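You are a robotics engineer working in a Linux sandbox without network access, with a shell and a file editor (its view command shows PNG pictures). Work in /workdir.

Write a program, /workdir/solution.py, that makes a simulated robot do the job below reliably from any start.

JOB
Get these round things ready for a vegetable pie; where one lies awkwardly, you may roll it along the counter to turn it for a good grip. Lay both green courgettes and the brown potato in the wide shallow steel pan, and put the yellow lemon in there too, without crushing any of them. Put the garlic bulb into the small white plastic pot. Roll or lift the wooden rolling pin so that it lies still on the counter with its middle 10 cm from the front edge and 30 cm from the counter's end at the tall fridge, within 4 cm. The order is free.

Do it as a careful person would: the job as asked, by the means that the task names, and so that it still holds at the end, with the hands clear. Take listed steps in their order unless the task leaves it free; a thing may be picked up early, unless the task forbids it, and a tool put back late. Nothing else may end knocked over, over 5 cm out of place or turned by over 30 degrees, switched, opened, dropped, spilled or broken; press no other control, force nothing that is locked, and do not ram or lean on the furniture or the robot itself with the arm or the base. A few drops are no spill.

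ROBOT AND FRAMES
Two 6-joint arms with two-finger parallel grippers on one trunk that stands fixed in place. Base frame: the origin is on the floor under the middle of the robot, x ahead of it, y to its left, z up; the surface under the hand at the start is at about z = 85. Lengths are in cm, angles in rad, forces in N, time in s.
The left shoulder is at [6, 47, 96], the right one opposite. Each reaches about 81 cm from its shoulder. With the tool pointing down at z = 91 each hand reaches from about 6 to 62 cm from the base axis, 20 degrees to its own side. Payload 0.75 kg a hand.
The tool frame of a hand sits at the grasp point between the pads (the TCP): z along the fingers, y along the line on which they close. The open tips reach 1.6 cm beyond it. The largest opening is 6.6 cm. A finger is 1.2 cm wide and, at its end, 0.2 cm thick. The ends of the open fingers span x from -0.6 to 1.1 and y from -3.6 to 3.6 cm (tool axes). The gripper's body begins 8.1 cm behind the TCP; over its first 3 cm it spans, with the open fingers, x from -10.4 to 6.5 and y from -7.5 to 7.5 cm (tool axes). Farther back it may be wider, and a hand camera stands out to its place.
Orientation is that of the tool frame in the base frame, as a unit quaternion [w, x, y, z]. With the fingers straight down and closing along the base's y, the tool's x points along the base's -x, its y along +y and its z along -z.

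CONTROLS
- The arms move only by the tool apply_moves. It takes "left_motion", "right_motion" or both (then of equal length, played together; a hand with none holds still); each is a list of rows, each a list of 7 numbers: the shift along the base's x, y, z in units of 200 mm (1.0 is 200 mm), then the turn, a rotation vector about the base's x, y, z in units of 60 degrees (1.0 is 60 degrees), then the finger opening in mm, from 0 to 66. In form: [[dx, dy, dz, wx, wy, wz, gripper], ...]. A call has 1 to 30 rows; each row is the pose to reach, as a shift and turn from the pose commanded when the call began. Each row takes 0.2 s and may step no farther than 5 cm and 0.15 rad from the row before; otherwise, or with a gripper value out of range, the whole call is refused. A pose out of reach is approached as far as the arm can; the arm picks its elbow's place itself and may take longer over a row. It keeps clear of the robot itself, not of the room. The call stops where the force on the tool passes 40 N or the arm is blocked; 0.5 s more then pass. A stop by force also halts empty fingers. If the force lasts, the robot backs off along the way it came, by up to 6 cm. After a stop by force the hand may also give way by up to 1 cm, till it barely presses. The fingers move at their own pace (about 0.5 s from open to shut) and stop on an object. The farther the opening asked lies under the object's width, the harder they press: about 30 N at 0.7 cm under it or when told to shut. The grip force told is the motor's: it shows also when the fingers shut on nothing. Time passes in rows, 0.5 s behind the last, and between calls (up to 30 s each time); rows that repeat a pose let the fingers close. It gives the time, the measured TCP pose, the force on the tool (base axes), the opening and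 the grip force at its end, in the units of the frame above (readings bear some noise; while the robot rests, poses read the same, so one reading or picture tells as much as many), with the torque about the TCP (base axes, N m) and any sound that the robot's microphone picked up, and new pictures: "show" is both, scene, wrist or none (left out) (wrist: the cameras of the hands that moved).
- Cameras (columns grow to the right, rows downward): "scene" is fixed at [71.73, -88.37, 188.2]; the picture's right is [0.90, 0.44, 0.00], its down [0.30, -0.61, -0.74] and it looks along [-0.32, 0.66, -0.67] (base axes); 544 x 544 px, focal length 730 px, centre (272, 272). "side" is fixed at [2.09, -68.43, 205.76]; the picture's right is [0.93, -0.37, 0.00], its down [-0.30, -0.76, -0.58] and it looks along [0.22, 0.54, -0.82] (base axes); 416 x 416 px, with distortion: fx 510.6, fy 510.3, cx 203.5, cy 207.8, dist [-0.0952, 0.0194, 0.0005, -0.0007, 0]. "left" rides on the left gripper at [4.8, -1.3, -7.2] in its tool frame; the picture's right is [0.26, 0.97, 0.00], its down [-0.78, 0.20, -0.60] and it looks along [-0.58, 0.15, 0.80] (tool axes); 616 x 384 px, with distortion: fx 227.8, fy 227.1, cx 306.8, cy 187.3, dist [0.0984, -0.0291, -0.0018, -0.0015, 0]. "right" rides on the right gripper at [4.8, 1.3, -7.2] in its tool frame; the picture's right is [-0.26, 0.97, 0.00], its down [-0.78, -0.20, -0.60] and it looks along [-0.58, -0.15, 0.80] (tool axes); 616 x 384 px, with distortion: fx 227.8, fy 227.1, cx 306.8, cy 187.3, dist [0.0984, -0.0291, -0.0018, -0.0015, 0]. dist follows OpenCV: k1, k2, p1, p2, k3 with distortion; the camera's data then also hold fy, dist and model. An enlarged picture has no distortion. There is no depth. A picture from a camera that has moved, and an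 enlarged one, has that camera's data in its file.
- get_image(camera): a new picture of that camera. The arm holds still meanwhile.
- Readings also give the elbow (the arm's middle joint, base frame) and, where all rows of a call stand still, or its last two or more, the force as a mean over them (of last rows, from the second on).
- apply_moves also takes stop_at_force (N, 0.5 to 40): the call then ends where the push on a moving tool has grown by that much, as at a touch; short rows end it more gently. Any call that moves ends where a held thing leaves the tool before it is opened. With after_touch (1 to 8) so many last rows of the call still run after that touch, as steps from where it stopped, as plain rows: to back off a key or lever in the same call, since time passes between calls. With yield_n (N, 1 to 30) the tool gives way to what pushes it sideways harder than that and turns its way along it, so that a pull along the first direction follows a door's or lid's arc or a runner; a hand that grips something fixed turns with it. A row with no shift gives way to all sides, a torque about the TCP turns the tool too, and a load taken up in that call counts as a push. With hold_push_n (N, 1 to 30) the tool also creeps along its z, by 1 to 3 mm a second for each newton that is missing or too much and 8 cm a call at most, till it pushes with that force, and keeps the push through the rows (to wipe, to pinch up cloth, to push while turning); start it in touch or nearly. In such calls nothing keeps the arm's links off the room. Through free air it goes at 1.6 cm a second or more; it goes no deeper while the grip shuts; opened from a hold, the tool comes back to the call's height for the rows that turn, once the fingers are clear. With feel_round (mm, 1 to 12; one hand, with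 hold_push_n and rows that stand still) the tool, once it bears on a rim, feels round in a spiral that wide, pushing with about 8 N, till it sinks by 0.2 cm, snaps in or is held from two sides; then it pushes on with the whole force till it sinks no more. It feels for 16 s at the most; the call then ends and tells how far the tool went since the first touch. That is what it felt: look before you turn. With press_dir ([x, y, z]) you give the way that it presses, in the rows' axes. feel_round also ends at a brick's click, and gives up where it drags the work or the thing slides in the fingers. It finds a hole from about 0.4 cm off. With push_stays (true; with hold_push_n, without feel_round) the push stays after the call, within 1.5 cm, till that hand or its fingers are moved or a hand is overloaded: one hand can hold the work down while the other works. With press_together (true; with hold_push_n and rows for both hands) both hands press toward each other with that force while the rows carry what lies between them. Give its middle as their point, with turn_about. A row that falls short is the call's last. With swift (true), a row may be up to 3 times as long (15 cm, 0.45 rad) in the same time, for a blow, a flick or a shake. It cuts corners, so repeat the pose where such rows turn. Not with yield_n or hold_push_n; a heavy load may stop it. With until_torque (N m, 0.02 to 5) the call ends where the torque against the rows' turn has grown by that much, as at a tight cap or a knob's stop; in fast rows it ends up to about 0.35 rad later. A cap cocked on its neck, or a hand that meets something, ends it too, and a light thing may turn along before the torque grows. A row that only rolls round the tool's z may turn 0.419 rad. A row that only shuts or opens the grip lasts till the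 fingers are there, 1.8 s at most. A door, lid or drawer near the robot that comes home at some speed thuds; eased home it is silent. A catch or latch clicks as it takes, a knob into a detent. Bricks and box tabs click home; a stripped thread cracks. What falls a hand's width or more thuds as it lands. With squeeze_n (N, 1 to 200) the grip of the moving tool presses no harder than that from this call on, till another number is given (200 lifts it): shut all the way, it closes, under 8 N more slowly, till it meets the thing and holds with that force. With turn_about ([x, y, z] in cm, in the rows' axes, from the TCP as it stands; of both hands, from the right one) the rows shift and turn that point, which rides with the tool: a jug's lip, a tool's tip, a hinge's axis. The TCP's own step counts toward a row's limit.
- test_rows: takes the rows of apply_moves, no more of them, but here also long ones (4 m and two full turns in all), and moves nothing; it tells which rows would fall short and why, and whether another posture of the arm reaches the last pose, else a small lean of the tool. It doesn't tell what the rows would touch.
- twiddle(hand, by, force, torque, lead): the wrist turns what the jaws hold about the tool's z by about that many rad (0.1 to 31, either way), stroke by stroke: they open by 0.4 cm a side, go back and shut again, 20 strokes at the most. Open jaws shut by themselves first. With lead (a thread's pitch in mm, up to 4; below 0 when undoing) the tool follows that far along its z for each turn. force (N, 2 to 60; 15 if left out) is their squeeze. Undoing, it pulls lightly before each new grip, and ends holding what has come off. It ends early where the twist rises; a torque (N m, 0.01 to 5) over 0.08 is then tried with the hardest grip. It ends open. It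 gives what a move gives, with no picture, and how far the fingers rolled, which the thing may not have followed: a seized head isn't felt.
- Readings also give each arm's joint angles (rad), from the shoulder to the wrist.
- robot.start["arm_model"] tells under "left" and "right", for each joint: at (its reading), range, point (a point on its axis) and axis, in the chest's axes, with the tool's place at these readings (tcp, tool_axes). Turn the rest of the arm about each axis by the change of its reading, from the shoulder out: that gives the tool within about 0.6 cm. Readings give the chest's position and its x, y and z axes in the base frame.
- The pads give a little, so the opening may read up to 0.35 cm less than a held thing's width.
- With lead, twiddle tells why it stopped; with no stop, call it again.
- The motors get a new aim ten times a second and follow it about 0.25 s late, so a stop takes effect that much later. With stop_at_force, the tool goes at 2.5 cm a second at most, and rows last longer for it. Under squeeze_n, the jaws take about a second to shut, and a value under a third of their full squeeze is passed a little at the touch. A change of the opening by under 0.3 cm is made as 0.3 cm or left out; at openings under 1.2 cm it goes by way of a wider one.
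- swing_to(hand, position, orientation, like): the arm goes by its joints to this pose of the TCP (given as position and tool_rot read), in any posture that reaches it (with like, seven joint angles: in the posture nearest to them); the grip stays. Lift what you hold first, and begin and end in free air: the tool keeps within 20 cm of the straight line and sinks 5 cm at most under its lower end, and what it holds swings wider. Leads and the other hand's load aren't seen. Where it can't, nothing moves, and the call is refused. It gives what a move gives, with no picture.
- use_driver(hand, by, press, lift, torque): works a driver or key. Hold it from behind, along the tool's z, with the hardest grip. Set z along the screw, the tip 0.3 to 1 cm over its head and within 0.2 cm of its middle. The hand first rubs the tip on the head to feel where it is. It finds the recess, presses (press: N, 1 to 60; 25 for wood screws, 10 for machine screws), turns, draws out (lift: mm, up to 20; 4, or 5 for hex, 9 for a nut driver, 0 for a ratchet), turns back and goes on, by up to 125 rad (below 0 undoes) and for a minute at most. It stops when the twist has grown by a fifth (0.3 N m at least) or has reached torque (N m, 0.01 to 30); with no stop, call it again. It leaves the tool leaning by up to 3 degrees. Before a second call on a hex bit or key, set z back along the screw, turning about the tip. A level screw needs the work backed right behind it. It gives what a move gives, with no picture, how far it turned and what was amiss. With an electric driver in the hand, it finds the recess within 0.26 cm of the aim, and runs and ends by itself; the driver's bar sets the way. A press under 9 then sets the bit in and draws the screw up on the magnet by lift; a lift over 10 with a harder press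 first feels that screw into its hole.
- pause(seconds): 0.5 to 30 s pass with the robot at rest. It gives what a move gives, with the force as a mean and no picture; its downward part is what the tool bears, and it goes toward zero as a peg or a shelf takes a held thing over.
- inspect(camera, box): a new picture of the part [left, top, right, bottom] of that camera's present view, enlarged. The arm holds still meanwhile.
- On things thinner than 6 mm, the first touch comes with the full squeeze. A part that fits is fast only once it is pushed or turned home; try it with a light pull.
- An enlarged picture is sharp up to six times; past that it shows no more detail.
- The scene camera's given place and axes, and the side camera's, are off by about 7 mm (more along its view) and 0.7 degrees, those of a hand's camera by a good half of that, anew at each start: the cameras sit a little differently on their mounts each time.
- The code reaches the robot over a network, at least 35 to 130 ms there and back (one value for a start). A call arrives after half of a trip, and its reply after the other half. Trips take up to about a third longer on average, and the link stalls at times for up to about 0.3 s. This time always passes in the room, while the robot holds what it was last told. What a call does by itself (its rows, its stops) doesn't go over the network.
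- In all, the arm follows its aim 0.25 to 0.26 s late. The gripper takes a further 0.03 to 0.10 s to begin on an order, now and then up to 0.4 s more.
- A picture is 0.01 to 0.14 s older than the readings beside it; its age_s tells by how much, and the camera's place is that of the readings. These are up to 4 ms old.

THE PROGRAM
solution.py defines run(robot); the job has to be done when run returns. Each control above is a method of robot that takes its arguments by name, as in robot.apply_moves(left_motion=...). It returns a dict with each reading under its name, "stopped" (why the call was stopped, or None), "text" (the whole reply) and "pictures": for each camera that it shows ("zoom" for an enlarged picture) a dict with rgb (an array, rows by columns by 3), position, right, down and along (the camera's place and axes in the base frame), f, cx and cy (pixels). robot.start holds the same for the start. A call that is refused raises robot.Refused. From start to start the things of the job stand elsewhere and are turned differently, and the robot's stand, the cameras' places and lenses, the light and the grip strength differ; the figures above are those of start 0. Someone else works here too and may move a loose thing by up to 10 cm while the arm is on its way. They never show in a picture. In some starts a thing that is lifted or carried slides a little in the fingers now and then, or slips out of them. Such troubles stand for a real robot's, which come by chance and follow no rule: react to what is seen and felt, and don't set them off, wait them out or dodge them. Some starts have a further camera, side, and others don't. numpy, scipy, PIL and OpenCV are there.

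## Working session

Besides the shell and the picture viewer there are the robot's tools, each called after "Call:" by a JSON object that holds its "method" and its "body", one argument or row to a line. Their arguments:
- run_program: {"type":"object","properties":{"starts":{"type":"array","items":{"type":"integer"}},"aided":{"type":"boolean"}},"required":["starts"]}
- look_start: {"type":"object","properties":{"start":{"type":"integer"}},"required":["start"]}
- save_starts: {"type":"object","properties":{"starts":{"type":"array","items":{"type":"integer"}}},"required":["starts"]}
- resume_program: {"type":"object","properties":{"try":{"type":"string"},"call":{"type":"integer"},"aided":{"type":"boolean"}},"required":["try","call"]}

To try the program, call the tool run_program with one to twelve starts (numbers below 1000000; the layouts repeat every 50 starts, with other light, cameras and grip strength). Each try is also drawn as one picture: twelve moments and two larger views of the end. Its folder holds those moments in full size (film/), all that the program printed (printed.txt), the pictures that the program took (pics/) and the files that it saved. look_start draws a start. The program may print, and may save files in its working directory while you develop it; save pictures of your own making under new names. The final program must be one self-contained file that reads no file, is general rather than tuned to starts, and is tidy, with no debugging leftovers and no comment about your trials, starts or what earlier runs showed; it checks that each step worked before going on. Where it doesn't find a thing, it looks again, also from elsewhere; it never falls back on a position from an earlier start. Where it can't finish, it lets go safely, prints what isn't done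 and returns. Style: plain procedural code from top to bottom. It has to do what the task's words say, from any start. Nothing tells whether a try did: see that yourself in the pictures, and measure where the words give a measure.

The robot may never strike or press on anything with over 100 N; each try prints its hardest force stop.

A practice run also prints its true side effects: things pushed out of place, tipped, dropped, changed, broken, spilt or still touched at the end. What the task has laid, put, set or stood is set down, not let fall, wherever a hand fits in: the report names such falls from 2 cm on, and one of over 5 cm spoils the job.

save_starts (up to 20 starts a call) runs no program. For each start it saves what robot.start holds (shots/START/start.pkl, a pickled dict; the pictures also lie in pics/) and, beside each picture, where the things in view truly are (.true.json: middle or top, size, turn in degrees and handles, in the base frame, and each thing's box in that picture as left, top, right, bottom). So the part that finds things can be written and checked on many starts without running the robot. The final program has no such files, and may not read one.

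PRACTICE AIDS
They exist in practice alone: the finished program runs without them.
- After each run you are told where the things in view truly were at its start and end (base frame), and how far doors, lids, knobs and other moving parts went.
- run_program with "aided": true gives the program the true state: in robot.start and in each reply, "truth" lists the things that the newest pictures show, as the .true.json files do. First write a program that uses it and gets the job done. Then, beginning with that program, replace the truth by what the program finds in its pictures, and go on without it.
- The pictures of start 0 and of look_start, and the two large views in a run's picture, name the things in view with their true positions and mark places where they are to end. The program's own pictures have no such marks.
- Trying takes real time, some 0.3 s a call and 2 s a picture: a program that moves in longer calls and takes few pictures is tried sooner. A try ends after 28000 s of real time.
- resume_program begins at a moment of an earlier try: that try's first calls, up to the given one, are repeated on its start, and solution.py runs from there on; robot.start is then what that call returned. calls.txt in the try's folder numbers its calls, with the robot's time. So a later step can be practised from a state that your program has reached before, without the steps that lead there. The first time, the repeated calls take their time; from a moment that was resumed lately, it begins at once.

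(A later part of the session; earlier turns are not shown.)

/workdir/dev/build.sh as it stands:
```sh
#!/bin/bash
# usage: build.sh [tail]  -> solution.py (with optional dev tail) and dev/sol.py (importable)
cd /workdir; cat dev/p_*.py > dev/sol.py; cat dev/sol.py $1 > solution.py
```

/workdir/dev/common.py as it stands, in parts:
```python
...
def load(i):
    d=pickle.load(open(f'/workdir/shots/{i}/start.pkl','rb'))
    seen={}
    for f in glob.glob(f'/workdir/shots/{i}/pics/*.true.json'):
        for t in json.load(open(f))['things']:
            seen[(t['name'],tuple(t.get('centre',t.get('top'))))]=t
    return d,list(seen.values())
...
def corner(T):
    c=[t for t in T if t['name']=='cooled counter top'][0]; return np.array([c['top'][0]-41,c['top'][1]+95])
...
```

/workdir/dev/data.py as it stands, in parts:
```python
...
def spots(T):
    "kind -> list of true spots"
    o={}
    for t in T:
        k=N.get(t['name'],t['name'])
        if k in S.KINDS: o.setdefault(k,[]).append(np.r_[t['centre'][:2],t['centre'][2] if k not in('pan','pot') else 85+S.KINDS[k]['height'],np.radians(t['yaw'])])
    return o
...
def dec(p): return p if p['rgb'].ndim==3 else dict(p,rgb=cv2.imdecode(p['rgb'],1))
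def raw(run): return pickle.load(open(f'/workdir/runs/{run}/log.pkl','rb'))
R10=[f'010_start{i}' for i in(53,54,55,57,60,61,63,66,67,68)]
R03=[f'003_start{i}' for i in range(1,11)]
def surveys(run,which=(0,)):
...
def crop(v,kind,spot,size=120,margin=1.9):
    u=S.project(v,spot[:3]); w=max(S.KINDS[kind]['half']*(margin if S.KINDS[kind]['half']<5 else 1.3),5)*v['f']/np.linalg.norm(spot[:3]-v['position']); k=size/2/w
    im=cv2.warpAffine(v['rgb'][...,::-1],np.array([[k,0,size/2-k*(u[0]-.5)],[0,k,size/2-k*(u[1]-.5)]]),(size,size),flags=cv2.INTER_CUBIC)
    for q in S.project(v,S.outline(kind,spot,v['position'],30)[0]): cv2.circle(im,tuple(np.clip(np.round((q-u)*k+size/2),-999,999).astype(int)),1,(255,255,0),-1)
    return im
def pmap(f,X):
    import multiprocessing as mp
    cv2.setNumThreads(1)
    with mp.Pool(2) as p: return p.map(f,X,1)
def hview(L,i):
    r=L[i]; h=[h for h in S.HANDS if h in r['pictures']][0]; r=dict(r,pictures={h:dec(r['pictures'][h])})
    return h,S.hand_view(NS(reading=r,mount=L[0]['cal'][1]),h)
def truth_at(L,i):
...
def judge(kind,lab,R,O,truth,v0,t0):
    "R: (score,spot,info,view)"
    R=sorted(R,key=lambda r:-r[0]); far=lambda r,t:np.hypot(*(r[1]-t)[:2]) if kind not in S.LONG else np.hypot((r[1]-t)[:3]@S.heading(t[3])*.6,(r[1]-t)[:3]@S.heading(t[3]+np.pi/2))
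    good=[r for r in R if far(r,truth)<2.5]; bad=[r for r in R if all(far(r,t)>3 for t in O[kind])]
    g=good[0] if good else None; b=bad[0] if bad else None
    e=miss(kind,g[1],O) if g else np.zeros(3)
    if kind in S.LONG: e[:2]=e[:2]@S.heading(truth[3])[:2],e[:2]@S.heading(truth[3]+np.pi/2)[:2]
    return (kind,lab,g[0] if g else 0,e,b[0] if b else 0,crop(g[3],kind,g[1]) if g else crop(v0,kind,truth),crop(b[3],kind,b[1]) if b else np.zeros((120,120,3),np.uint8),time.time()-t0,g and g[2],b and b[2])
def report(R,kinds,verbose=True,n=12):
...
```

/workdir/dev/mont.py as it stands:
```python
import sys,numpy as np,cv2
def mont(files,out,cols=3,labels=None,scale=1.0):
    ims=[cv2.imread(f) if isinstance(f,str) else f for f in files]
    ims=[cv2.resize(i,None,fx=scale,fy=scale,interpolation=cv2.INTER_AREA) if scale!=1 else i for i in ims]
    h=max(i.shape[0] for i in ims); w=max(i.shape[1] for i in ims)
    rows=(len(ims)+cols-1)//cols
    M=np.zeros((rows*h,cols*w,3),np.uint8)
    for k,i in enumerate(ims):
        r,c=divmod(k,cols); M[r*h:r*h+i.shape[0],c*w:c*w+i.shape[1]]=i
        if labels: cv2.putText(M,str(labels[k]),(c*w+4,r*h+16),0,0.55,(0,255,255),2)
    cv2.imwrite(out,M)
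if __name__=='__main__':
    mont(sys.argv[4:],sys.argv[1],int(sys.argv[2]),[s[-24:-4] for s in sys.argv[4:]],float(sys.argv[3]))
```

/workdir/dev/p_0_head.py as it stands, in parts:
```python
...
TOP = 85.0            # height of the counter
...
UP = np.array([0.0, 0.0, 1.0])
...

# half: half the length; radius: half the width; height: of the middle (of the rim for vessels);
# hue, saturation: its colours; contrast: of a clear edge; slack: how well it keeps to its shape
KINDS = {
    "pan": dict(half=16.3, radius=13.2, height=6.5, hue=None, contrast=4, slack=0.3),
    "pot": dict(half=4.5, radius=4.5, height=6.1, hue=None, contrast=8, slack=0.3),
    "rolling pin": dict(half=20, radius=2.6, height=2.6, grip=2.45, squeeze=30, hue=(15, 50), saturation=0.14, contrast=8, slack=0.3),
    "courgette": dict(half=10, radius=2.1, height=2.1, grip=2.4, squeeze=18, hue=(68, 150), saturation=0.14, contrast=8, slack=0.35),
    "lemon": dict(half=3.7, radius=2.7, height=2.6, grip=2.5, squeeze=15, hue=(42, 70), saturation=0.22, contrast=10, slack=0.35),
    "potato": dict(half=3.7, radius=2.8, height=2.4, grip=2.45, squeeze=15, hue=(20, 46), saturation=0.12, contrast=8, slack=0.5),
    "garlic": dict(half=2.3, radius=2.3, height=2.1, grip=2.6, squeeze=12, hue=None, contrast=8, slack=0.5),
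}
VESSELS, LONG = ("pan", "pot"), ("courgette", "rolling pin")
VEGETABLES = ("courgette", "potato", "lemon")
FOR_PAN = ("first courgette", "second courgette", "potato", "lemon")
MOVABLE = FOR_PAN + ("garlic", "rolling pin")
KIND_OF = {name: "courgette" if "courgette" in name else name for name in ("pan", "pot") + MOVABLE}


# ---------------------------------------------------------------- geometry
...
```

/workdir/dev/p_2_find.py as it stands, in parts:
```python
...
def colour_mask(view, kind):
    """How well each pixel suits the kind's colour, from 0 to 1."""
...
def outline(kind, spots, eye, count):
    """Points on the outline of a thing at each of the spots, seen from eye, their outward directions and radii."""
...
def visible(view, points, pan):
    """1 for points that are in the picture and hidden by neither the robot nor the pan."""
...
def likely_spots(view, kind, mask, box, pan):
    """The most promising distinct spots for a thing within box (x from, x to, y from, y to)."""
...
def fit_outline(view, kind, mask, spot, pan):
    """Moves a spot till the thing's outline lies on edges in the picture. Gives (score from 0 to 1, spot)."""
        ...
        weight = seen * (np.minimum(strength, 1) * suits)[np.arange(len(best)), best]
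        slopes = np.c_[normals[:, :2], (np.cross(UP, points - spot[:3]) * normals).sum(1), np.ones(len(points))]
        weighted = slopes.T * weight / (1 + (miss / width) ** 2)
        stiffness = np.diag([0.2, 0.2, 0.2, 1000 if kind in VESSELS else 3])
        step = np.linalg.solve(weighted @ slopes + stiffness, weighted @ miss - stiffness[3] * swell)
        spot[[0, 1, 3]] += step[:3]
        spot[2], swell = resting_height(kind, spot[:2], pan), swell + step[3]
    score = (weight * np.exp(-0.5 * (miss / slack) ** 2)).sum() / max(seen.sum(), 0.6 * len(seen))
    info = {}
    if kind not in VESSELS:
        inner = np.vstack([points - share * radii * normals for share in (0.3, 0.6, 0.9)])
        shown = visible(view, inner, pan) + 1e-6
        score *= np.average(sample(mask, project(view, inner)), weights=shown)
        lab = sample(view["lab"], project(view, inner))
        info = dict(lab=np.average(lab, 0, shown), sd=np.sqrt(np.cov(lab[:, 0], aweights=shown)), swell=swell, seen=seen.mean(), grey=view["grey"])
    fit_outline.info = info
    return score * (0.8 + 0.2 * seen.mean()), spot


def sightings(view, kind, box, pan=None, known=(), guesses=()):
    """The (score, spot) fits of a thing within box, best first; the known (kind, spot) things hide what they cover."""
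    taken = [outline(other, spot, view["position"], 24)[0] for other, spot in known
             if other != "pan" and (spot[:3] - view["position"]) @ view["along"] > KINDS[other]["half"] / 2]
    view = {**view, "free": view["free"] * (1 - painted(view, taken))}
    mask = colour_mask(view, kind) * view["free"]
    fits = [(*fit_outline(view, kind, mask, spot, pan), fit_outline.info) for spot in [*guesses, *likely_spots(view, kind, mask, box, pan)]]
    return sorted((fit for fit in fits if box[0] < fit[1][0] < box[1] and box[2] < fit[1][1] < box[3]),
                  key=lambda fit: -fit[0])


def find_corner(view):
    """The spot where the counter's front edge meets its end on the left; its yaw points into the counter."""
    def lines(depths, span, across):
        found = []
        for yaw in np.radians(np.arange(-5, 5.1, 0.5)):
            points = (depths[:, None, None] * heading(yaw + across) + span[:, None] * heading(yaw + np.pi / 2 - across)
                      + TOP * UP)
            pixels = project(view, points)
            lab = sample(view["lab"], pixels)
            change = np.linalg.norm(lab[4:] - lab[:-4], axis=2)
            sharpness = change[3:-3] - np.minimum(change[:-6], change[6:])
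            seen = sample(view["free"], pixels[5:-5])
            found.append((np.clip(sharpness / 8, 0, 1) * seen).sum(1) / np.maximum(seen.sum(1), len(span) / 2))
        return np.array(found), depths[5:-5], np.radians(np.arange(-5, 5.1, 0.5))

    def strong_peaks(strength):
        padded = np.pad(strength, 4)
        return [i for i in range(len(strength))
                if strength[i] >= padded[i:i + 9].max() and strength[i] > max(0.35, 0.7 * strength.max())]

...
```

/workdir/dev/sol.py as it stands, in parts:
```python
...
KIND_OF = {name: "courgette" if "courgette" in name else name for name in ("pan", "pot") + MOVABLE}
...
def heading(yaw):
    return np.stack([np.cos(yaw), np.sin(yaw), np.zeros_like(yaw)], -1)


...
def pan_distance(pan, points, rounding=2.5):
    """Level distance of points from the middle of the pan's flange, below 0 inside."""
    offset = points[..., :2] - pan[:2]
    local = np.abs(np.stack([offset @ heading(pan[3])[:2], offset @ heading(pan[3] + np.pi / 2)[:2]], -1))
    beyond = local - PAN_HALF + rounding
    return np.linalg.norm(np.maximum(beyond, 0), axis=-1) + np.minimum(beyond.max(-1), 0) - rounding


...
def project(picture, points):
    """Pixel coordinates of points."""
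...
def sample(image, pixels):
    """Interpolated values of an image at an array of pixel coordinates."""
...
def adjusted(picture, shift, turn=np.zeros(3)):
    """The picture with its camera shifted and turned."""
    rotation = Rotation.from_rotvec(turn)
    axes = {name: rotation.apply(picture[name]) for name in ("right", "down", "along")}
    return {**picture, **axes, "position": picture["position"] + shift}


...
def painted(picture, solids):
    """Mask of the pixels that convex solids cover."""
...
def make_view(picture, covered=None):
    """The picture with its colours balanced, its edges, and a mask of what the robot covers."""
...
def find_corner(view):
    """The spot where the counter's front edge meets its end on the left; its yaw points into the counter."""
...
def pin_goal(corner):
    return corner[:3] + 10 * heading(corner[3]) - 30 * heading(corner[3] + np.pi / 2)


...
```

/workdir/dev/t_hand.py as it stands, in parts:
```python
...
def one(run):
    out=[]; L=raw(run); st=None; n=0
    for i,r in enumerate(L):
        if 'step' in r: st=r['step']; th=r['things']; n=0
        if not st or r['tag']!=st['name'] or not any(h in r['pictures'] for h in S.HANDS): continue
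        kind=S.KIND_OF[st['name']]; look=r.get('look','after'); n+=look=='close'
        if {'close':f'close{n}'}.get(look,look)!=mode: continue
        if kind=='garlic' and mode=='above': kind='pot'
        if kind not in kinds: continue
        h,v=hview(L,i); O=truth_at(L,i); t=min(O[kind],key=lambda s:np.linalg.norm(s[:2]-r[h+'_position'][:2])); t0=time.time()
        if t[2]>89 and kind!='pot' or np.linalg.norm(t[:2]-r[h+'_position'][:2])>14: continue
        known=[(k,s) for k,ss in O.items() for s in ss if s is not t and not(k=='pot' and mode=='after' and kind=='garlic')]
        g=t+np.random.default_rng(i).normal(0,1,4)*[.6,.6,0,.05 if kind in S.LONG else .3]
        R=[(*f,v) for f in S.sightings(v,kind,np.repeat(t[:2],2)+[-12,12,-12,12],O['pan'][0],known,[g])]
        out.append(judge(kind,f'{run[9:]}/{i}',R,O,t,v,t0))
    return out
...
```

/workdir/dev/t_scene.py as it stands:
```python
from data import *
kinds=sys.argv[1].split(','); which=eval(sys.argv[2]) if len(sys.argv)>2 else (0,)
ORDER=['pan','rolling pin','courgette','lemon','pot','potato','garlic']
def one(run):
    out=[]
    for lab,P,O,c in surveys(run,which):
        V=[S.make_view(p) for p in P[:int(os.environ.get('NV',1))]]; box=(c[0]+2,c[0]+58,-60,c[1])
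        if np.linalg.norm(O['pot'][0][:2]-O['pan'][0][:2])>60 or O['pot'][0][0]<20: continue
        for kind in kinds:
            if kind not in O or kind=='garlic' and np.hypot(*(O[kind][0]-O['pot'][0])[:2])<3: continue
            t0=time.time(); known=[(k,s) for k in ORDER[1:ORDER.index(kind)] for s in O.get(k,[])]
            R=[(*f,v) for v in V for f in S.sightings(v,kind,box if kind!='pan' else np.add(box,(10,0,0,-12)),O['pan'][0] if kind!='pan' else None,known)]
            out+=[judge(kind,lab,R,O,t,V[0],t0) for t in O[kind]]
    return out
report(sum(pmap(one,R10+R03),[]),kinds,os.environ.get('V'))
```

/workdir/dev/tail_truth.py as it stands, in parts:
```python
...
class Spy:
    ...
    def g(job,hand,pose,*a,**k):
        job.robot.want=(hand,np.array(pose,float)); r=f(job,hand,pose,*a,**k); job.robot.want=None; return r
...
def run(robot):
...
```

View /workdir/dev/a.jpg

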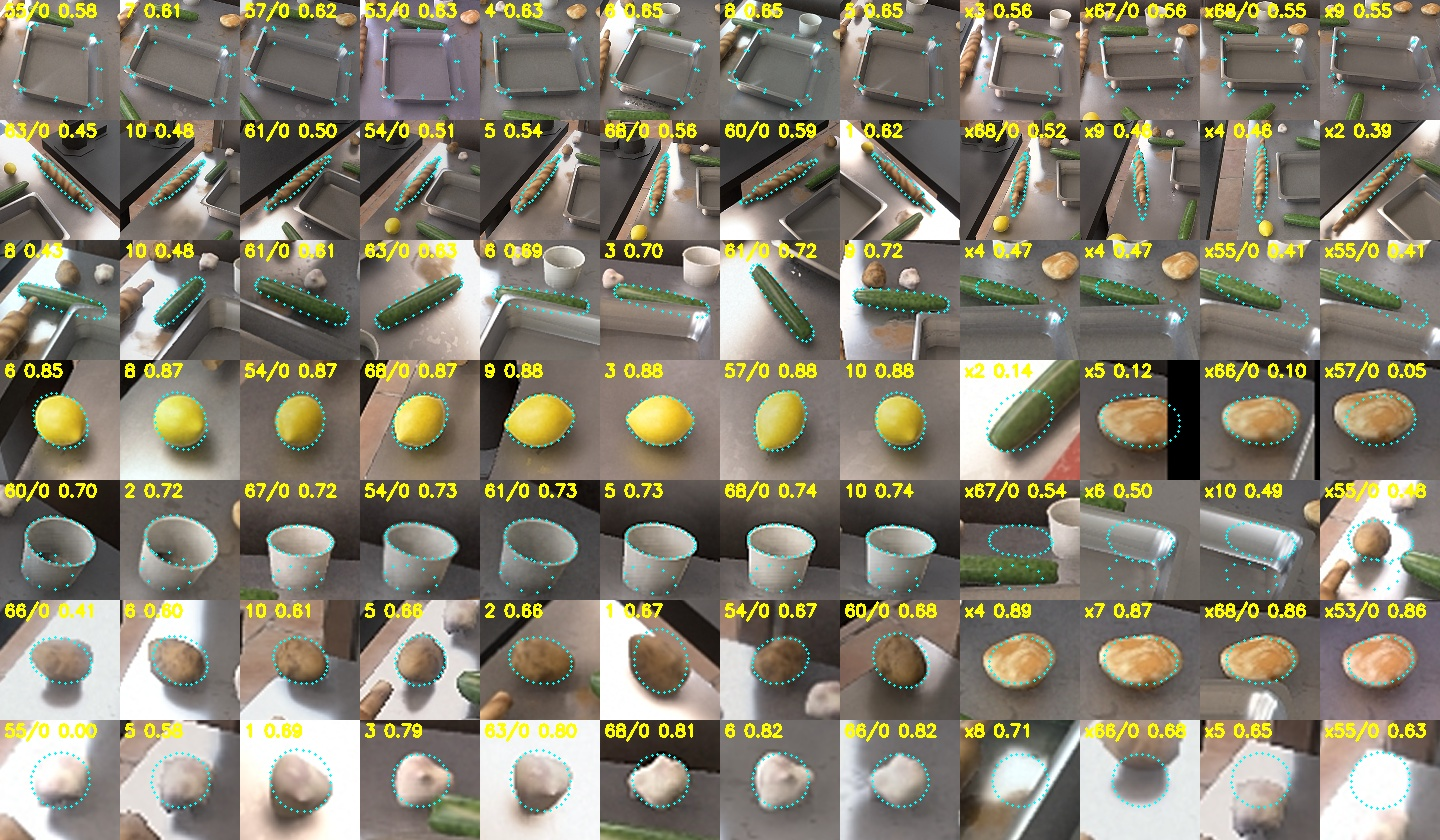

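```bash
cd /workdir/dev; export OMP_NUM_THREADS=1; cat common.py | head -40; cat > /tmp/a.py <<'E'
import sys; sys.path.insert(0,'/workdir/dev')
from data import *
import json,glob
A={}
for s in range(20):
    T=json.load(open(f'/workdir/shots/{s}/pics/000_scene.true.json'))
    T=T if isinstance(T,list) else T.get('things',T)
    c=corner(T)
    for k,v in spots(T).items():
        for x in v: A.setdefault(k,[]).append([x[0]-c[0],x[0],x[1],c[1]-x[1]])
for k,v in A.items(): v=np.array(v); print(k,len(v),v.min(0),v.max(0))
E
python /tmp/a.py 2>&1 | head -20
```

```text
import json,pickle,glob,numpy as np,cv2
def load(i):
    d=pickle.load(open(f'/workdir/shots/{i}/start.pkl','rb'))
    seen={}
    for f in glob.glob(f'/workdir/shots/{i}/pics/*.true.json'):
        for t in json.load(open(f))['things']:
            seen[(t['name'],tuple(t.get('centre',t.get('top'))))]=t
    return d,list(seen.values())
from scipy.spatial.transform import Rotation as Rot
from mont import mont
def quat(q): return Rot.from_quat([q[1],q[2],q[3],q[0]])
def project(p,P):
    P=np.asarray(P,float)-p['position']
    z=P@p['along']; x=P@p['right']/z; y=P@p['down']/z
    if 'dist' in p:
        k1,k2,p1,p2,k3=p['dist']; r=x*x+y*y; g=1+k1*r+k2*r*r
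        x,y=x*g+2*p1*x*y+p2*(r+2*x*x),y*g+p1*(r+2*y*y)+2*p2*x*y
    return np.stack([p['f']*x+p['cx'],p.get('fy',p['f'])*y+p['cy']],-1)
def ray(p,u,v): return p['along']+p['right']*(u-p['cx'])/p['f']+p['down']*(v-p['cy'])/p['f']
def corner(T):
    c=[t for t in T if t['name']=='cooled counter top'][0]; return np.array([c['top'][0]-41,c['top'][1]+95])
def flat(p,x0,x1,y0,y1,z,s):
    X,Y=np.meshgrid(np.arange(x0,x1,1/s),np.arange(y0,y1,1/s),indexing='ij')
    u=project(p,np.stack([X,Y,X*0+z],-1)).astype(np.float32)-.5
    return cv2.remap(p['rgb'],u[...,0],u[...,1],cv2.INTER_LINEAR)
def loadlog(path):
    log=pickle.load(open(path,'rb'))
    for r in log:
        for p in r['pictures'].values():
            if p['rgb'].ndim<3: p['rgb']=cv2.imdecode(p['rgb'],1)
    return log
def tagged(log,tag): return [r for r in log if r['tag'].startswith(tag)]
courgette 40 [ 12.5  37.5 -47.3  17.1] [ 33.6  63.4  40.3 102.3]
pan 20 [ 26.8  47.3 -15.3  39.8] [36.3 64.3 15.9 70.3]
potato 20 [ 3.3 26.3 13.1  5.5] [15.8 39.7 53.8 40.4]
garlic 20 [ 5.4 29.1 18.9  4.4] [26.4 47.8 50.6 31.1]
pot 20 [25.7 49.  14.9  4.5] [42.  67.8 54.6 35.1]
lemon 20 [  2.8  27.8 -54.9  67.3] [ 17.7  44.7 -12.3 109.9]
rolling pin 20 [  3.6  23.6 -27.2  37. ] [ 8.  38.  22.5 77.2]
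```

```bash
cd /workdir/dev; export OMP_NUM_THREADS=1; cat > t_corner.py <<'E'
from data import *
def one(run):
    out=[]
    for lab,P,O,c in surveys(run,(0,) if run[:3]=='003' else (0,3,-1)):
        v=S.make_view(P[0]); k=S.find_corner(v)
        im=v['rgb'][...,::-1].copy()
        if k is not None:
            for a,n in((0,60),(-np.pi/2,110)):
                for q in S.project(v,k[:3]+np.arange(0,n,4)[:,None]*S.heading(k[3]+a)): cv2.circle(im,tuple(q.astype(int)),1,(255,255,0),-1)
        out.append((lab,None if k is None else np.r_[S.pin_goal(k)[:2]-[c[0]+10,c[1]-30],np.degrees(k[3])],im[:400,:400]))
    return out
R=sum(pmap(one,R10+R03),[])
bad=[r for r in R if r[1] is None or np.abs(r[1][:2]).max()>1.3]
print(len(R),[(r[0],r[1]) for r in bad]); E=np.array([r[1] for r in R if not any(r is b for b in bad)]); print(E.mean(0),E.std(0),np.abs(E).max(0))
if bad: mont([r[2] for r in bad[:6]],'/workdir/dev/a.jpg',3,[r[0] for r in bad[:6]])
E
python t_corner.py 2>&1 | head
```

```text
40 [('53/0', array([ -0.55, -20.98,   1.  ])), ('57/3', array([ 0.6, -1.5,  0. ])), ('61/0', array([-1.82,  0.71, -0.5 ])), ('61/3', array([-2.  ,  0.75,  0.  ])), ('63/0', array([ 0.36, -1.56, -0.5 ])), ('63/3', array([ 0.36, -1.56, -0.5 ])), ('63/-1', array([ 0.44, -1.44,  0.5 ])), ('67/0', array([-0.29, -9.7 ,  0.5 ])), ('68/-1', array([ 0.2 , -1.44,  0.5 ])), ('3', array([  0.2, -28.5,   0. ])), ('8', array([-0.18,  1.3 ,  0.5 ])), ('10', array([  0.2 , -17.75,   0.  ]))]
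[-0.05 -0.2   0.2 ] [0.45 0.53 0.43] [0.93 1.25 1.  ]
```

View /workdir/dev/a.jpg

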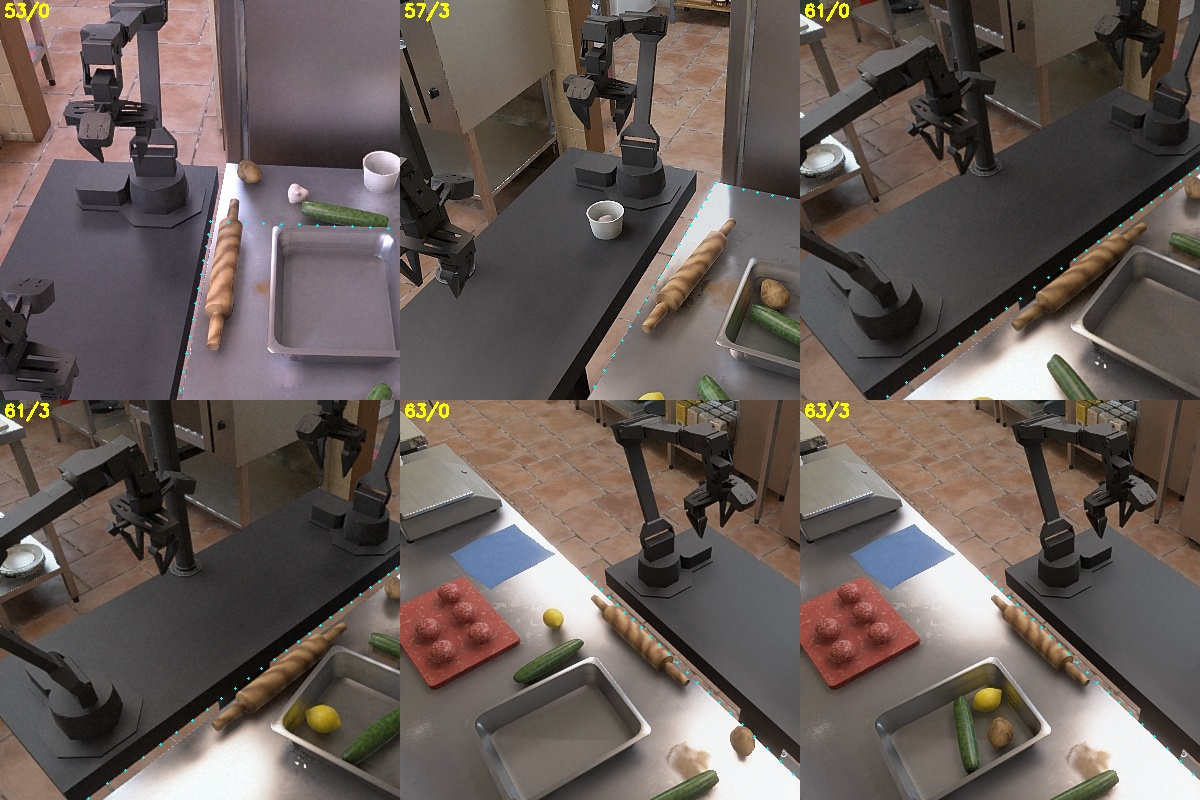

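```bash
cd /workdir/dev; export OMP_NUM_THREADS=1; python - <<'E'
import re
s=open('p_2_find.py').read()
a=s.index('    info = {}\n'); b=s.index('def find_corner')
s=s[:a]+'''    if kind not in VESSELS:
        inner = np.vstack([points - share * radii * normals for share in (0.3, 0.6, 0.9)])
        shown, pixels = visible(view, inner, pan) + 1e-6, project(view, inner)
        lightness = np.average(sample(view["hsv"], pixels)[:, 2], weights=shown) / view["grey"]
        darkest, lightest = KINDS[kind]["lightness"]
        score *= np.average(sample(mask, pixels), weights=shown)
        score *= np.clip(1 + min(lightness - darkest, lightest - lightness) / 0.4, 0.45, 1)
    return score * (0.8 + 0.2 * seen.mean()), spot


def without(view, known):
    """The view with all masked out that the known (kind, spot) things cover."""
    solids = [points + 0.3 * normals for points, normals, _ in
              (outline(kind, spot, view["position"], 40) for kind, spot in known)
              if ((points - view["position"]) @ view["along"]).min() > 1]
    return {**view, "free": view["free"] * (1 - painted(view, solids))}


def sightings(view, kind, box, pan=None, known=(), guesses=()):
    """The (score, spot) fits of a thing within box, best first; the known things hide what they cover."""
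    view = without(view, [thing for thing in known if thing[0] != "pan"])
    mask = colour_mask(view, kind) * view["free"]
    fits = [fit_outline(view, kind, mask, spot, pan) for spot in [*guesses, *likely_spots(view, kind, mask, box, pan)]]
    return sorted((fit for fit in fits if box[0] < fit[1][0] < box[1] and box[2] < fit[1][1] < box[3]),
                  key=lambda fit: -fit[0])


def find_corner(view, known):
    """The spot where the counter's front edge meets its end on the left; its yaw points into the counter."""
    view, yaws = without(view, known), np.radians(np.arange(-4, 4.1, 0.5))

    def lines(depths, span, across):
        found = []
        for yaw in yaws:
            points = (depths[:, None, None] * heading(yaw + across) + span[:, None] * heading(yaw + np.pi / 2 - across)
                      + TOP * UP)
            pixels = project(view, points)
            lab = sample(view["lab"], pixels)
            change = np.linalg.norm(lab[4:] - lab[:-4], axis=2)
            sharpness = change[3:-3] - np.minimum(change[:-6], change[6:])
            seen = sample(view["free"], pixels[5:-5])
            found.append((np.clip(sharpness / 8, 0, 1) * seen).sum(1) / np.maximum(seen.sum(1), len(span) / 3))
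        return np.array(found), depths[5:-5]

    def strong_peaks(strength):
        padded = np.pad(strength, 4)
        return [i for i in range(len(strength))
                if strength[i] >= padded[i:i + 9].max() and strength[i] > max(0.35, 0.6 * strength.max())]

    places = np.array([spot for _, spot in known])
    strength, depths = lines(np.arange(12, max(places[:, 0].min() + 2, 20), 0.2), np.arange(-45, 50, 0.5), 0)
    peaks = strong_peaks(strength.max(0))
    if not peaks:
        return None
    front, yaw = depths[peaks[-1]], yaws[strength[:, peaks[-1]].argmax()]
    strength, depths = lines(places[:, 1].max() + np.arange(-2, 50, 0.25), front + np.arange(1, 45, 0.5), np.pi / 2)
    peaks = strong_peaks(strength[np.abs(yaws - yaw) < 0.01].max(0))
    if not peaks:
        return None
    return np.r_[front * heading(yaw) + depths[peaks[0]] * heading(yaw + np.pi / 2) + TOP * UP, yaw]
'''
open('p_2_find.py','w').write(s)
s=open('p_0_head.py').read()
a=s.index('# half: half'); b=s.index('VESSELS, LONG')
s=s[:a]+'''# half: half the length; radius: half the width; height: of the middle (of the rim for vessels);
# grip: height of the TCP in a grasp; squeeze: in N; hue, saturation (at least) and lightness (against the
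# picture's greys): its colours; contrast: of a clear edge; slack: how well it keeps to its shape
KINDS = {
    "pan": dict(half=16.3, radius=13.2, height=6.5, hue=None, contrast=4, slack=0.3),
    "pot": dict(half=4.5, radius=4.5, height=6.1, hue=None, contrast=8, slack=0.3),
    "rolling pin": dict(half=20, radius=2.6, height=2.6, grip=2.45, squeeze=30,
                        hue=(15, 50), saturation=0.14, lightness=(0.8, 2.2), contrast=8, slack=0.3),
    "courgette": dict(half=10, radius=2.1, height=2.1, grip=2.4, squeeze=18,
                      hue=(68, 150), saturation=0.14, lightness=(0.3, 2.0), contrast=8, slack=0.35),
    "lemon": dict(half=3.7, radius=2.7, height=2.6, grip=2.5, squeeze=15,
                  hue=(42, 70), saturation=0.22, lightness=(1.0, 3.0), contrast=10, slack=0.35),
    "potato": dict(half=3.7, radius=2.8, height=2.4, grip=2.45, squeeze=15,
                   hue=(20, 46), saturation=0.12, lightness=(0.9, 1.45), contrast=8, slack=0.5),
    "garlic": dict(half=2.3, radius=2.3, height=2.1, grip=2.6, squeeze=12,
                   hue=None, lightness=(1.4, 1.95), contrast=8, slack=0.5),
}
'''+s[b:]
open('p_0_head.py','w').write(s)
s=open('data.py').read()
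s=s.replace("crop(g[3],kind","crop(g[2],kind").replace("crop(b[3],kind","crop(b[2],kind").replace(",time.time()-t0,g and g[2],b and b[2])",",time.time()-t0)")
s=re.sub(r"        if verbose and kind.*\n","",s)
open('data.py','w').write(s)
s=open('t_corner.py').read().replace("k=S.find_corner(v)","k=S.find_corner(v,[(a,s) for a,b in O.items() for s in b if s[0]>20])").replace("im[:400,:400]","cv2.resize(im,(400,400))")
open('t_corner.py','w').write(s)
E
./build.sh dev/tail_truth.py; python t_corner.py 2>&1 | head;  python t_scene.py "potato,garlic" "(0,2)" 2>&1 | head -40
```

```text
40 [('55/0', array([ 2.92,  0.39, -3.  ])), ('68/0', array([ 2.27,  0.03, -1.5 ])), ('6', array([ 0.2, -1.6,  0. ])), ('8', array([-0.18,  1.3 ,  0.5 ]))]
[ 0.06 -0.15  0.21] [0.45 0.53 0.38] [0.93 1.25 1.  ]
potato 29 true [0.41 0.56 0.71 0.88] false [0.36 0.41 0.45] wrong ['66/0'] rms [ 0.48  0.46 18.93] max [ 1.07  1.13 62.08] 0.3s
garlic 21 true [0.   0.69 0.85 0.94] false [0.36 0.5  0.62] wrong ['55/0'] rms [0.41 0.76 0.  ] max [0.86 2.1  0.  ] 0.7s
```

```bash
cd /workdir/dev; export OMP_NUM_THREADS=1; python t_corner.py >/dev/null 2>&1
```

```text
(no output)
```

View /workdir/dev/a.jpg

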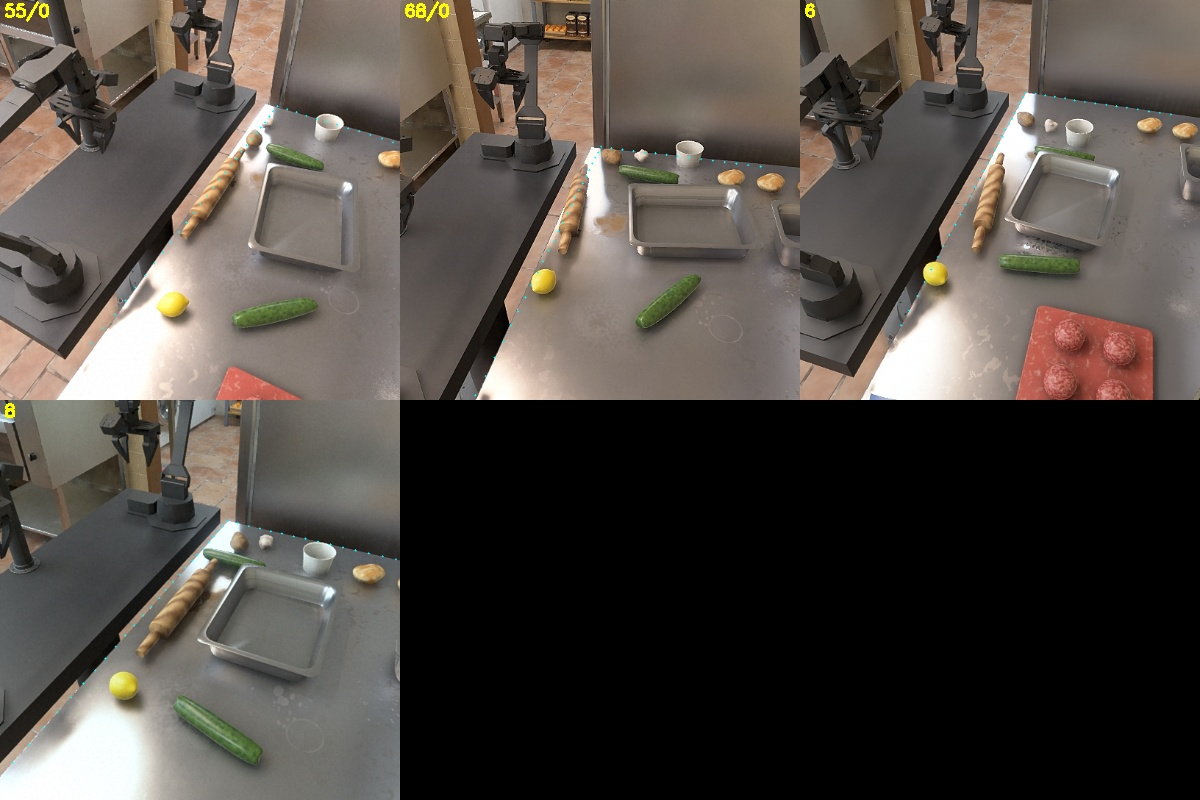

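```bash
cd /workdir/dev; export OMP_NUM_THREADS=1; python - <<'E'
s=open('p_2_find.py').read()
old=s[s.index("    peaks = strong_peaks(strength.max(0))\n"):]
new='''    yaw = yaws[strength.max(1).argmax()]
    peaks = strong_peaks(strength[np.abs(yaws - yaw) < 0.01].max(0))
    if not peaks:
        return None
    front = depths[peaks[-1]]
    strength, depths = lines(places[:, 1].max() + np.arange(-2, 50, 0.25), front + np.arange(1, 45, 0.5), np.pi / 2)
    peaks = strong_peaks(strength[np.abs(yaws - yaw) < 0.01].max(0))
    if not peaks:
        return None
    return np.r_[front * heading(yaw) + depths[peaks[0]] * heading(yaw + np.pi / 2) + TOP * UP, yaw]
'''
s=s.replace(old,new)
open('p_2_find.py','w').write(s)
E
./build.sh dev/tail_truth.py; python t_corner.py 2>&1 | head; python t_hand.py "pot" above | head; cp a.jpg b.jpg; python t_hand.py "courgette,potato,lemon,garlic,rolling pin" after | head
```

```text
40 [('6', array([ 0.45, -1.91, -0.5 ]))]
[ 0.09 -0.15  0.09] [0.4  0.54 0.32] [0.62 1.25 0.5 ]
pot 10 true [0.64 0.67 0.72 0.79] false [0.25 0.32 0.36] wrong [] rms [0.24 0.35 0.  ] max [0.64 0.81 0.  ] 0.6s
courgette 36 true [0.67 0.76 0.87 0.92] false [0.37 0.56 0.63] wrong [] rms [1.43 0.38 2.53] max [2.97 1.04 5.15] 0.5s
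potato 10 true [0.75 0.75 0.81 0.91] false [0.09 0.21 0.23] wrong [] rms [ 0.37  0.37 11.87] max [ 0.56  0.71 22.88] 0.4s
lemon 10 true [0.64 0.74 0.86 0.92] false [0.06 0.17 0.19] wrong [] rms [0.4  0.53 4.99] max [ 0.94  1.06 13.33] 0.3s
garlic 9 true [0.15 0.2  0.51 0.75] false [0.35 0.37 0.37] wrong ['53/51', '54/75', '63/117'] rms [0.59 0.91 0.  ] max [0.96 2.18 0.  ] 0.5s
rolling pin 14 true [0.65 0.75 0.81 0.88] false [0.46 0.56 0.76] wrong ['66/142'] rms [1.53 0.32 2.54] max [3.23 0.53 4.69] 0.7s
```

View /workdir/dev/a.jpg

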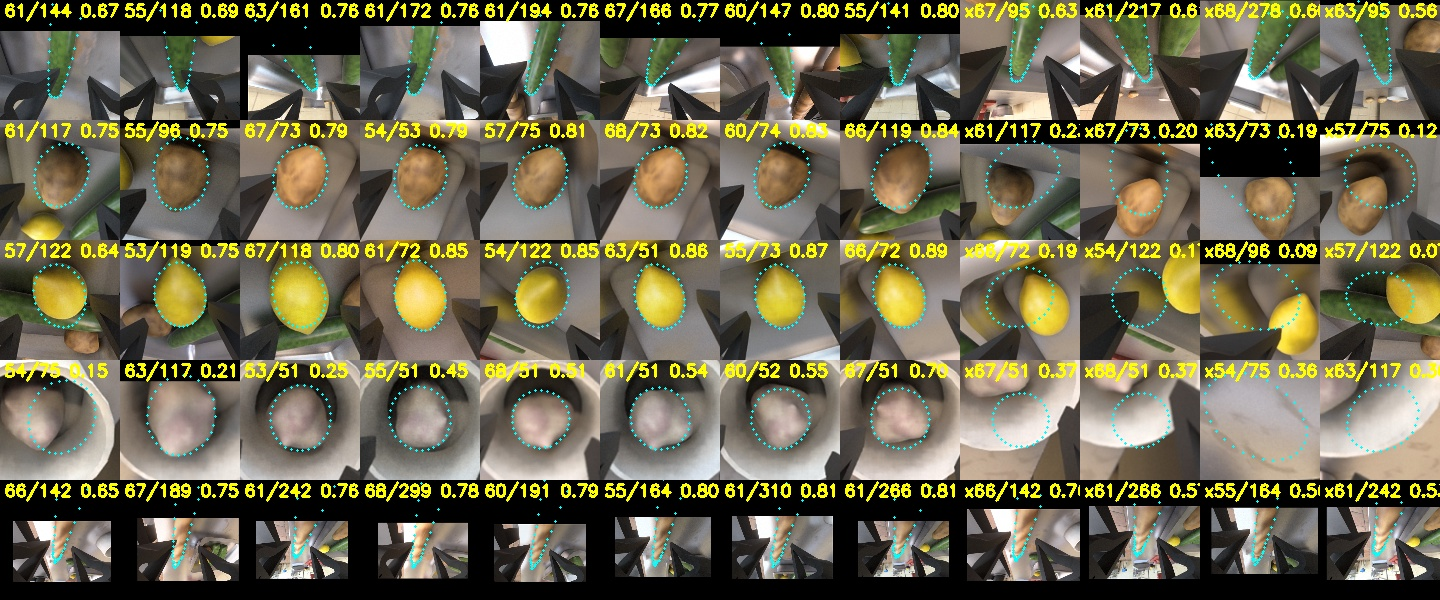

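View /workdir/dev/b.jpg

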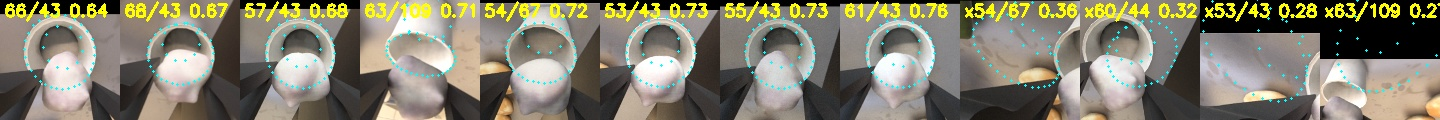

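```bash
cd /workdir/dev; export OMP_NUM_THREADS=1; cat > t_above.py <<'E'
from data import *
mode=sys.argv[1]
def one(run):
    out=[]; L=raw(run); st=None
    for i,r in enumerate(L):
        if 'step' in r: st=r['step']
        if r.get('look')!='above' or st['name'] not in S.FOR_PAN: continue
        O=truth_at(L,i); t=O['pan'][0]
        if S.pan_distance(t,st['spot'])>0: continue
        kind=S.KIND_OF[st['name']]; t0=time.time()
        known=[(k,s) for k,ss in O.items() for s in ss]
        if mode=='hand': h,v=hview(L,i)
        else:
            h=st['hand']; p=S.adjusted(dec(L[i+1]['pictures']['scene']),*L[0]['cal'][0]); v=S.make_view(p)
        g=t+np.random.default_rng(i).normal(0,1,4)*[.4,.4,0,.01]
        R=[(*f,v) for f in S.sightings(v,'pan',np.repeat(t[:2],2)+[-13,13,-13,13],None,known,[g] if len(sys.argv)>2 else [])]
        out.append(judge('pan',f'{run[9:]}/{i}',R,O,t,v,t0))
    return out
R=sum(pmap(one,R10),[]); report(R,['pan']); print(np.sort([r[2]-r[4] for r in R])[:10])
E
python t_above.py hand | head -5; cp a.jpg b.jpg; python t_above.py scene | head -5; python -c "
import cv2,numpy as np
cv2.imwrite('a.jpg',np.vstack([cv2.imread('b.jpg'),cv2.imread('a.jpg')]))"
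```

```text
pan 40 true [0.   0.   0.08 0.64] false [0.19 0.31 0.52] wrong ['53/65', '53/88', '53/156', '54/90', '54/158', '55/65', '55/88', '55/133'] rms [ 0.89  0.71 19.42] max [ 2.26  2.34 73.61] 0.7s
[-0.31 -0.26 -0.25 -0.25 -0.23 -0.23 -0.2  -0.2  -0.19 -0.18]
pan 40 true [0.   0.51 0.64 0.75] false [0.48 0.52 0.61] wrong ['66/179', '68/270'] rms [0.39 0.43 1.47] max [2.   1.95 6.19] 0.8s
[-0.45 -0.07  0.03  0.05  0.06  0.07  0.09  0.09  0.09  0.11]
```

View /workdir/dev/a.jpg

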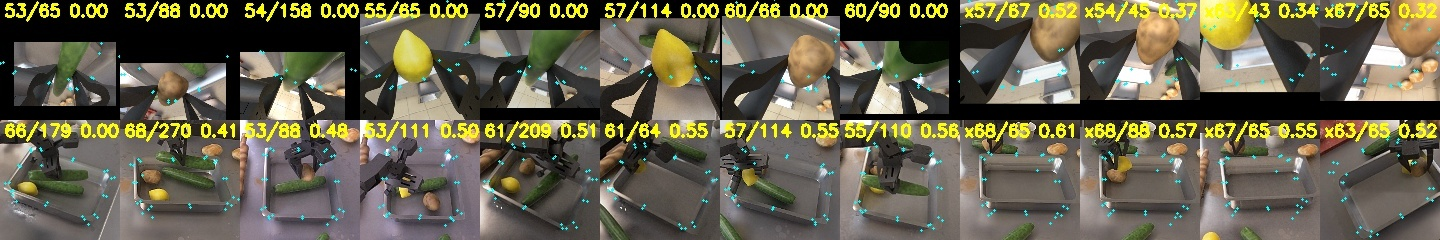

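```bash
cd /workdir/dev; export OMP_NUM_THREADS=1; cat > /tmp/a.py <<'E'
import sys; sys.path.insert(0,'/workdir/dev')
from data import *
rows=[];op=[]
for run in R10:
    L=raw(run); st=None; seq=[]; phase=None
    for i,r in enumerate(L):
        if 'step' in r: st=r['step']; phase='take'; seq=[]
        if not st or r['tag']!=st['name'] or r['call']!='apply_moves': continue
        h=st['hand']; m=np.array(r['args'][h+'_motion'])
        if r.get('look')=='above': phase='lower'; seq=[]; continue
        if phase=='take' and r.get('look')=='close': seq=[]; continue
        if r['want'] and phase in('take','lower'): seq.append((r[h+'_position'][2]-r['want'][1][2],r[h+'_contact_force'][2],np.linalg.norm(r[h+'_position'][:2]-r['want'][1][:2])))
        elif not m[:,:6].any() and seq:
            rows.append((phase,run[9:],st['name'][:3],np.array(seq))); 
            if phase=='lower': op.append((st['name'][:3],m[0,6]/10,r[h+'_opening']))
            phase=None; seq=[]
for ph in('take','lower'):
    Q=[r for r in rows if r[0]==ph]; last=np.array([q[3][-1] for q in Q]); pre=np.vstack([q[3][:-1] for q in Q])
    pc=lambda x:np.percentile(x,[0,10,50,90,100],axis=0).T
    print(ph,len(Q),'last dz,Fz,dxy\n',pc(last),'\nearlier\n',pc(pre))
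    for q in sorted(Q,key=lambda q:-q[3][-1][0])[:5]: print(q[1],q[2],q[3][:,0],q[3][:,1].round())
d=np.array([o[2]-o[1] for o in op]); print(np.percentile(d,[0,5,50,95,100]),[(o[1].round(2),o[2]) for o in op if o[0]=='gar'])
E
python /tmp/a.py 2>&1 | head -40
cat > t_search.py <<'E'
from data import *
kinds=sys.argv[1].split(',')
def one(run):
    out=[]; L=raw(run); c=corner(L[0]['truth']); i0=[i for i,r in enumerate(L) if r.get('look')=='survey'][0]; O=spots(L[i0]['truth'])
    V=[hview(L,i)[1] for i,r in enumerate(L) if r['tag']=='search' and r['pictures']]
    for kind in kinds:
        for t in O[kind]:
            t0=time.time(); known=[(k,s) for k,ss in O.items() for s in ss if s is not t]
            R=[(*f,v) for v in V for f in S.sightings(v,kind,(c[0]+1,c[0]+55,-62,c[1]-1),O['pan'][0] if kind!='pan' else None,known)]
            out.append(judge(kind,run[9:],R,O,t,V[0],t0))
    return out
report(sum(pmap(one,R10),[]),kinds)
E
python t_search.py "pan,pot,rolling pin,courgette,lemon,potato,garlic" 2>&1 | head
```

```text
take 80 last dz,Fz,dxy
 [[-0.52 -0.18 -0.01  0.06  0.72]
 [-1.5   0.48  5.75  7.31 14.6 ]
 [ 0.01  0.03  0.08  0.21  0.56]] 
earlier
 [[-0.41 -0.1   0.    0.13  1.34]
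 [-1.9  -0.31  5.9   7.3   8.9 ]
 [ 0.01  0.04  0.08  0.23  0.39]]
67 fir [0.43 1.34 0.72] [ 3.  9. 15.]
66 sec [-0.07  0.35  0.18] [-1.  6.  5.]
54 rol [-0.14 -0.11  0.16] [6. 4. 5.]
57 fir [ 0.49 -0.12  0.14] [6. 5. 6.]
66 rol [-0.1  -0.41  0.13] [ 6. -0.  5.]
lower 78 last dz,Fz,dxy
 [[-0.4  -0.12  0.08  0.26  1.  ]
 [-2.8   0.97  4.2   6.56 11.  ]
 [ 0.01  0.03  0.08  0.18  0.27]] 
earlier
 [[-0.77 -0.26  0.06  0.81  2.1 ]
 [-9.5  -3.22  2.8   5.5   7.1 ]
 [ 0.01  0.05  0.12  0.26  1.42]]
60 rol [0.01 0.93 1.  ] [-6. -2.  3.]
57 fir [-0.21 -0.11 -0.57  0.29  0.51] [ 3.  0. -1.  1.  4.]
68 lem [-0.01  0.45  0.05  0.08  0.4 ] [-4.  3.  4.  5.  7.]
54 lem [ 0.16  0.22  0.13 -0.11  0.38] [1. 4. 5. 2. 5.]
66 sec [-0.77  0.1   0.55  0.52  0.3 ] [3. 1. 2. 3. 6.]
[-0.38 -0.12  0.    0.02  0.03] [(np.float64(5.19), 5.18), (np.float64(5.2), 4.84), (np.float64(5.02), 4.95), (np.float64(5.19), 4.86), (np.float64(5.26), 5.13), (np.float64(5.23), 4.85), (np.float64(4.85), 4.73), (np.float64(5.05), 4.93), (np.float64(4.67), 4.67), (np.float64(4.7), 4.7)]
pan 10 true [0.44 0.47 0.66 0.72] false [0.54 0.59 0.62] wrong ['66', '68'] rms [0.87 1.33 3.78] max [1.6  2.14 7.32] 5.6s
pot 10 true [0.   0.   0.76 0.82] false [0.48 0.53 0.58] wrong ['66', '68'] rms [0.76 0.85 0.  ] max [2.12 1.82 0.  ] 3.1s
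rolling pin 10 true [0.   0.   0.   0.78] false [0.25 0.5  0.6 ] wrong ['53', '55', '57', '61', '63', '66', '67', '68'] rms [1.59 0.36 6.78] max [ 3.39  0.72 21.1 ] 2.1s
courgette 20 true [0.65 0.75 0.89 0.96] false [0.45 0.55 0.67] wrong [] rms [1.19 0.89 2.67] max [2.81 2.08 5.01] 1.4s
lemon 10 true [0.   0.34 0.84 0.91] false [0.04 0.39 0.45] wrong ['68'] rms [0.32 0.9  3.88] max [0.59 1.6  9.06] 0.6s
potato 10 true [0.   0.   0.   0.93] false [0.38 0.53 0.55] wrong ['53', '55', '60', '61', '63', '66', '67'] rms [0.54 0.48 7.41] max [ 1.28  1.07 18.12] 0.9s
garlic 10 true [0.   0.55 0.89 0.93] false [0.53 0.65 0.73] wrong ['55'] rms [0.79 1.06 0.  ] max [1.77 2.42 0.  ] 2.5s
```

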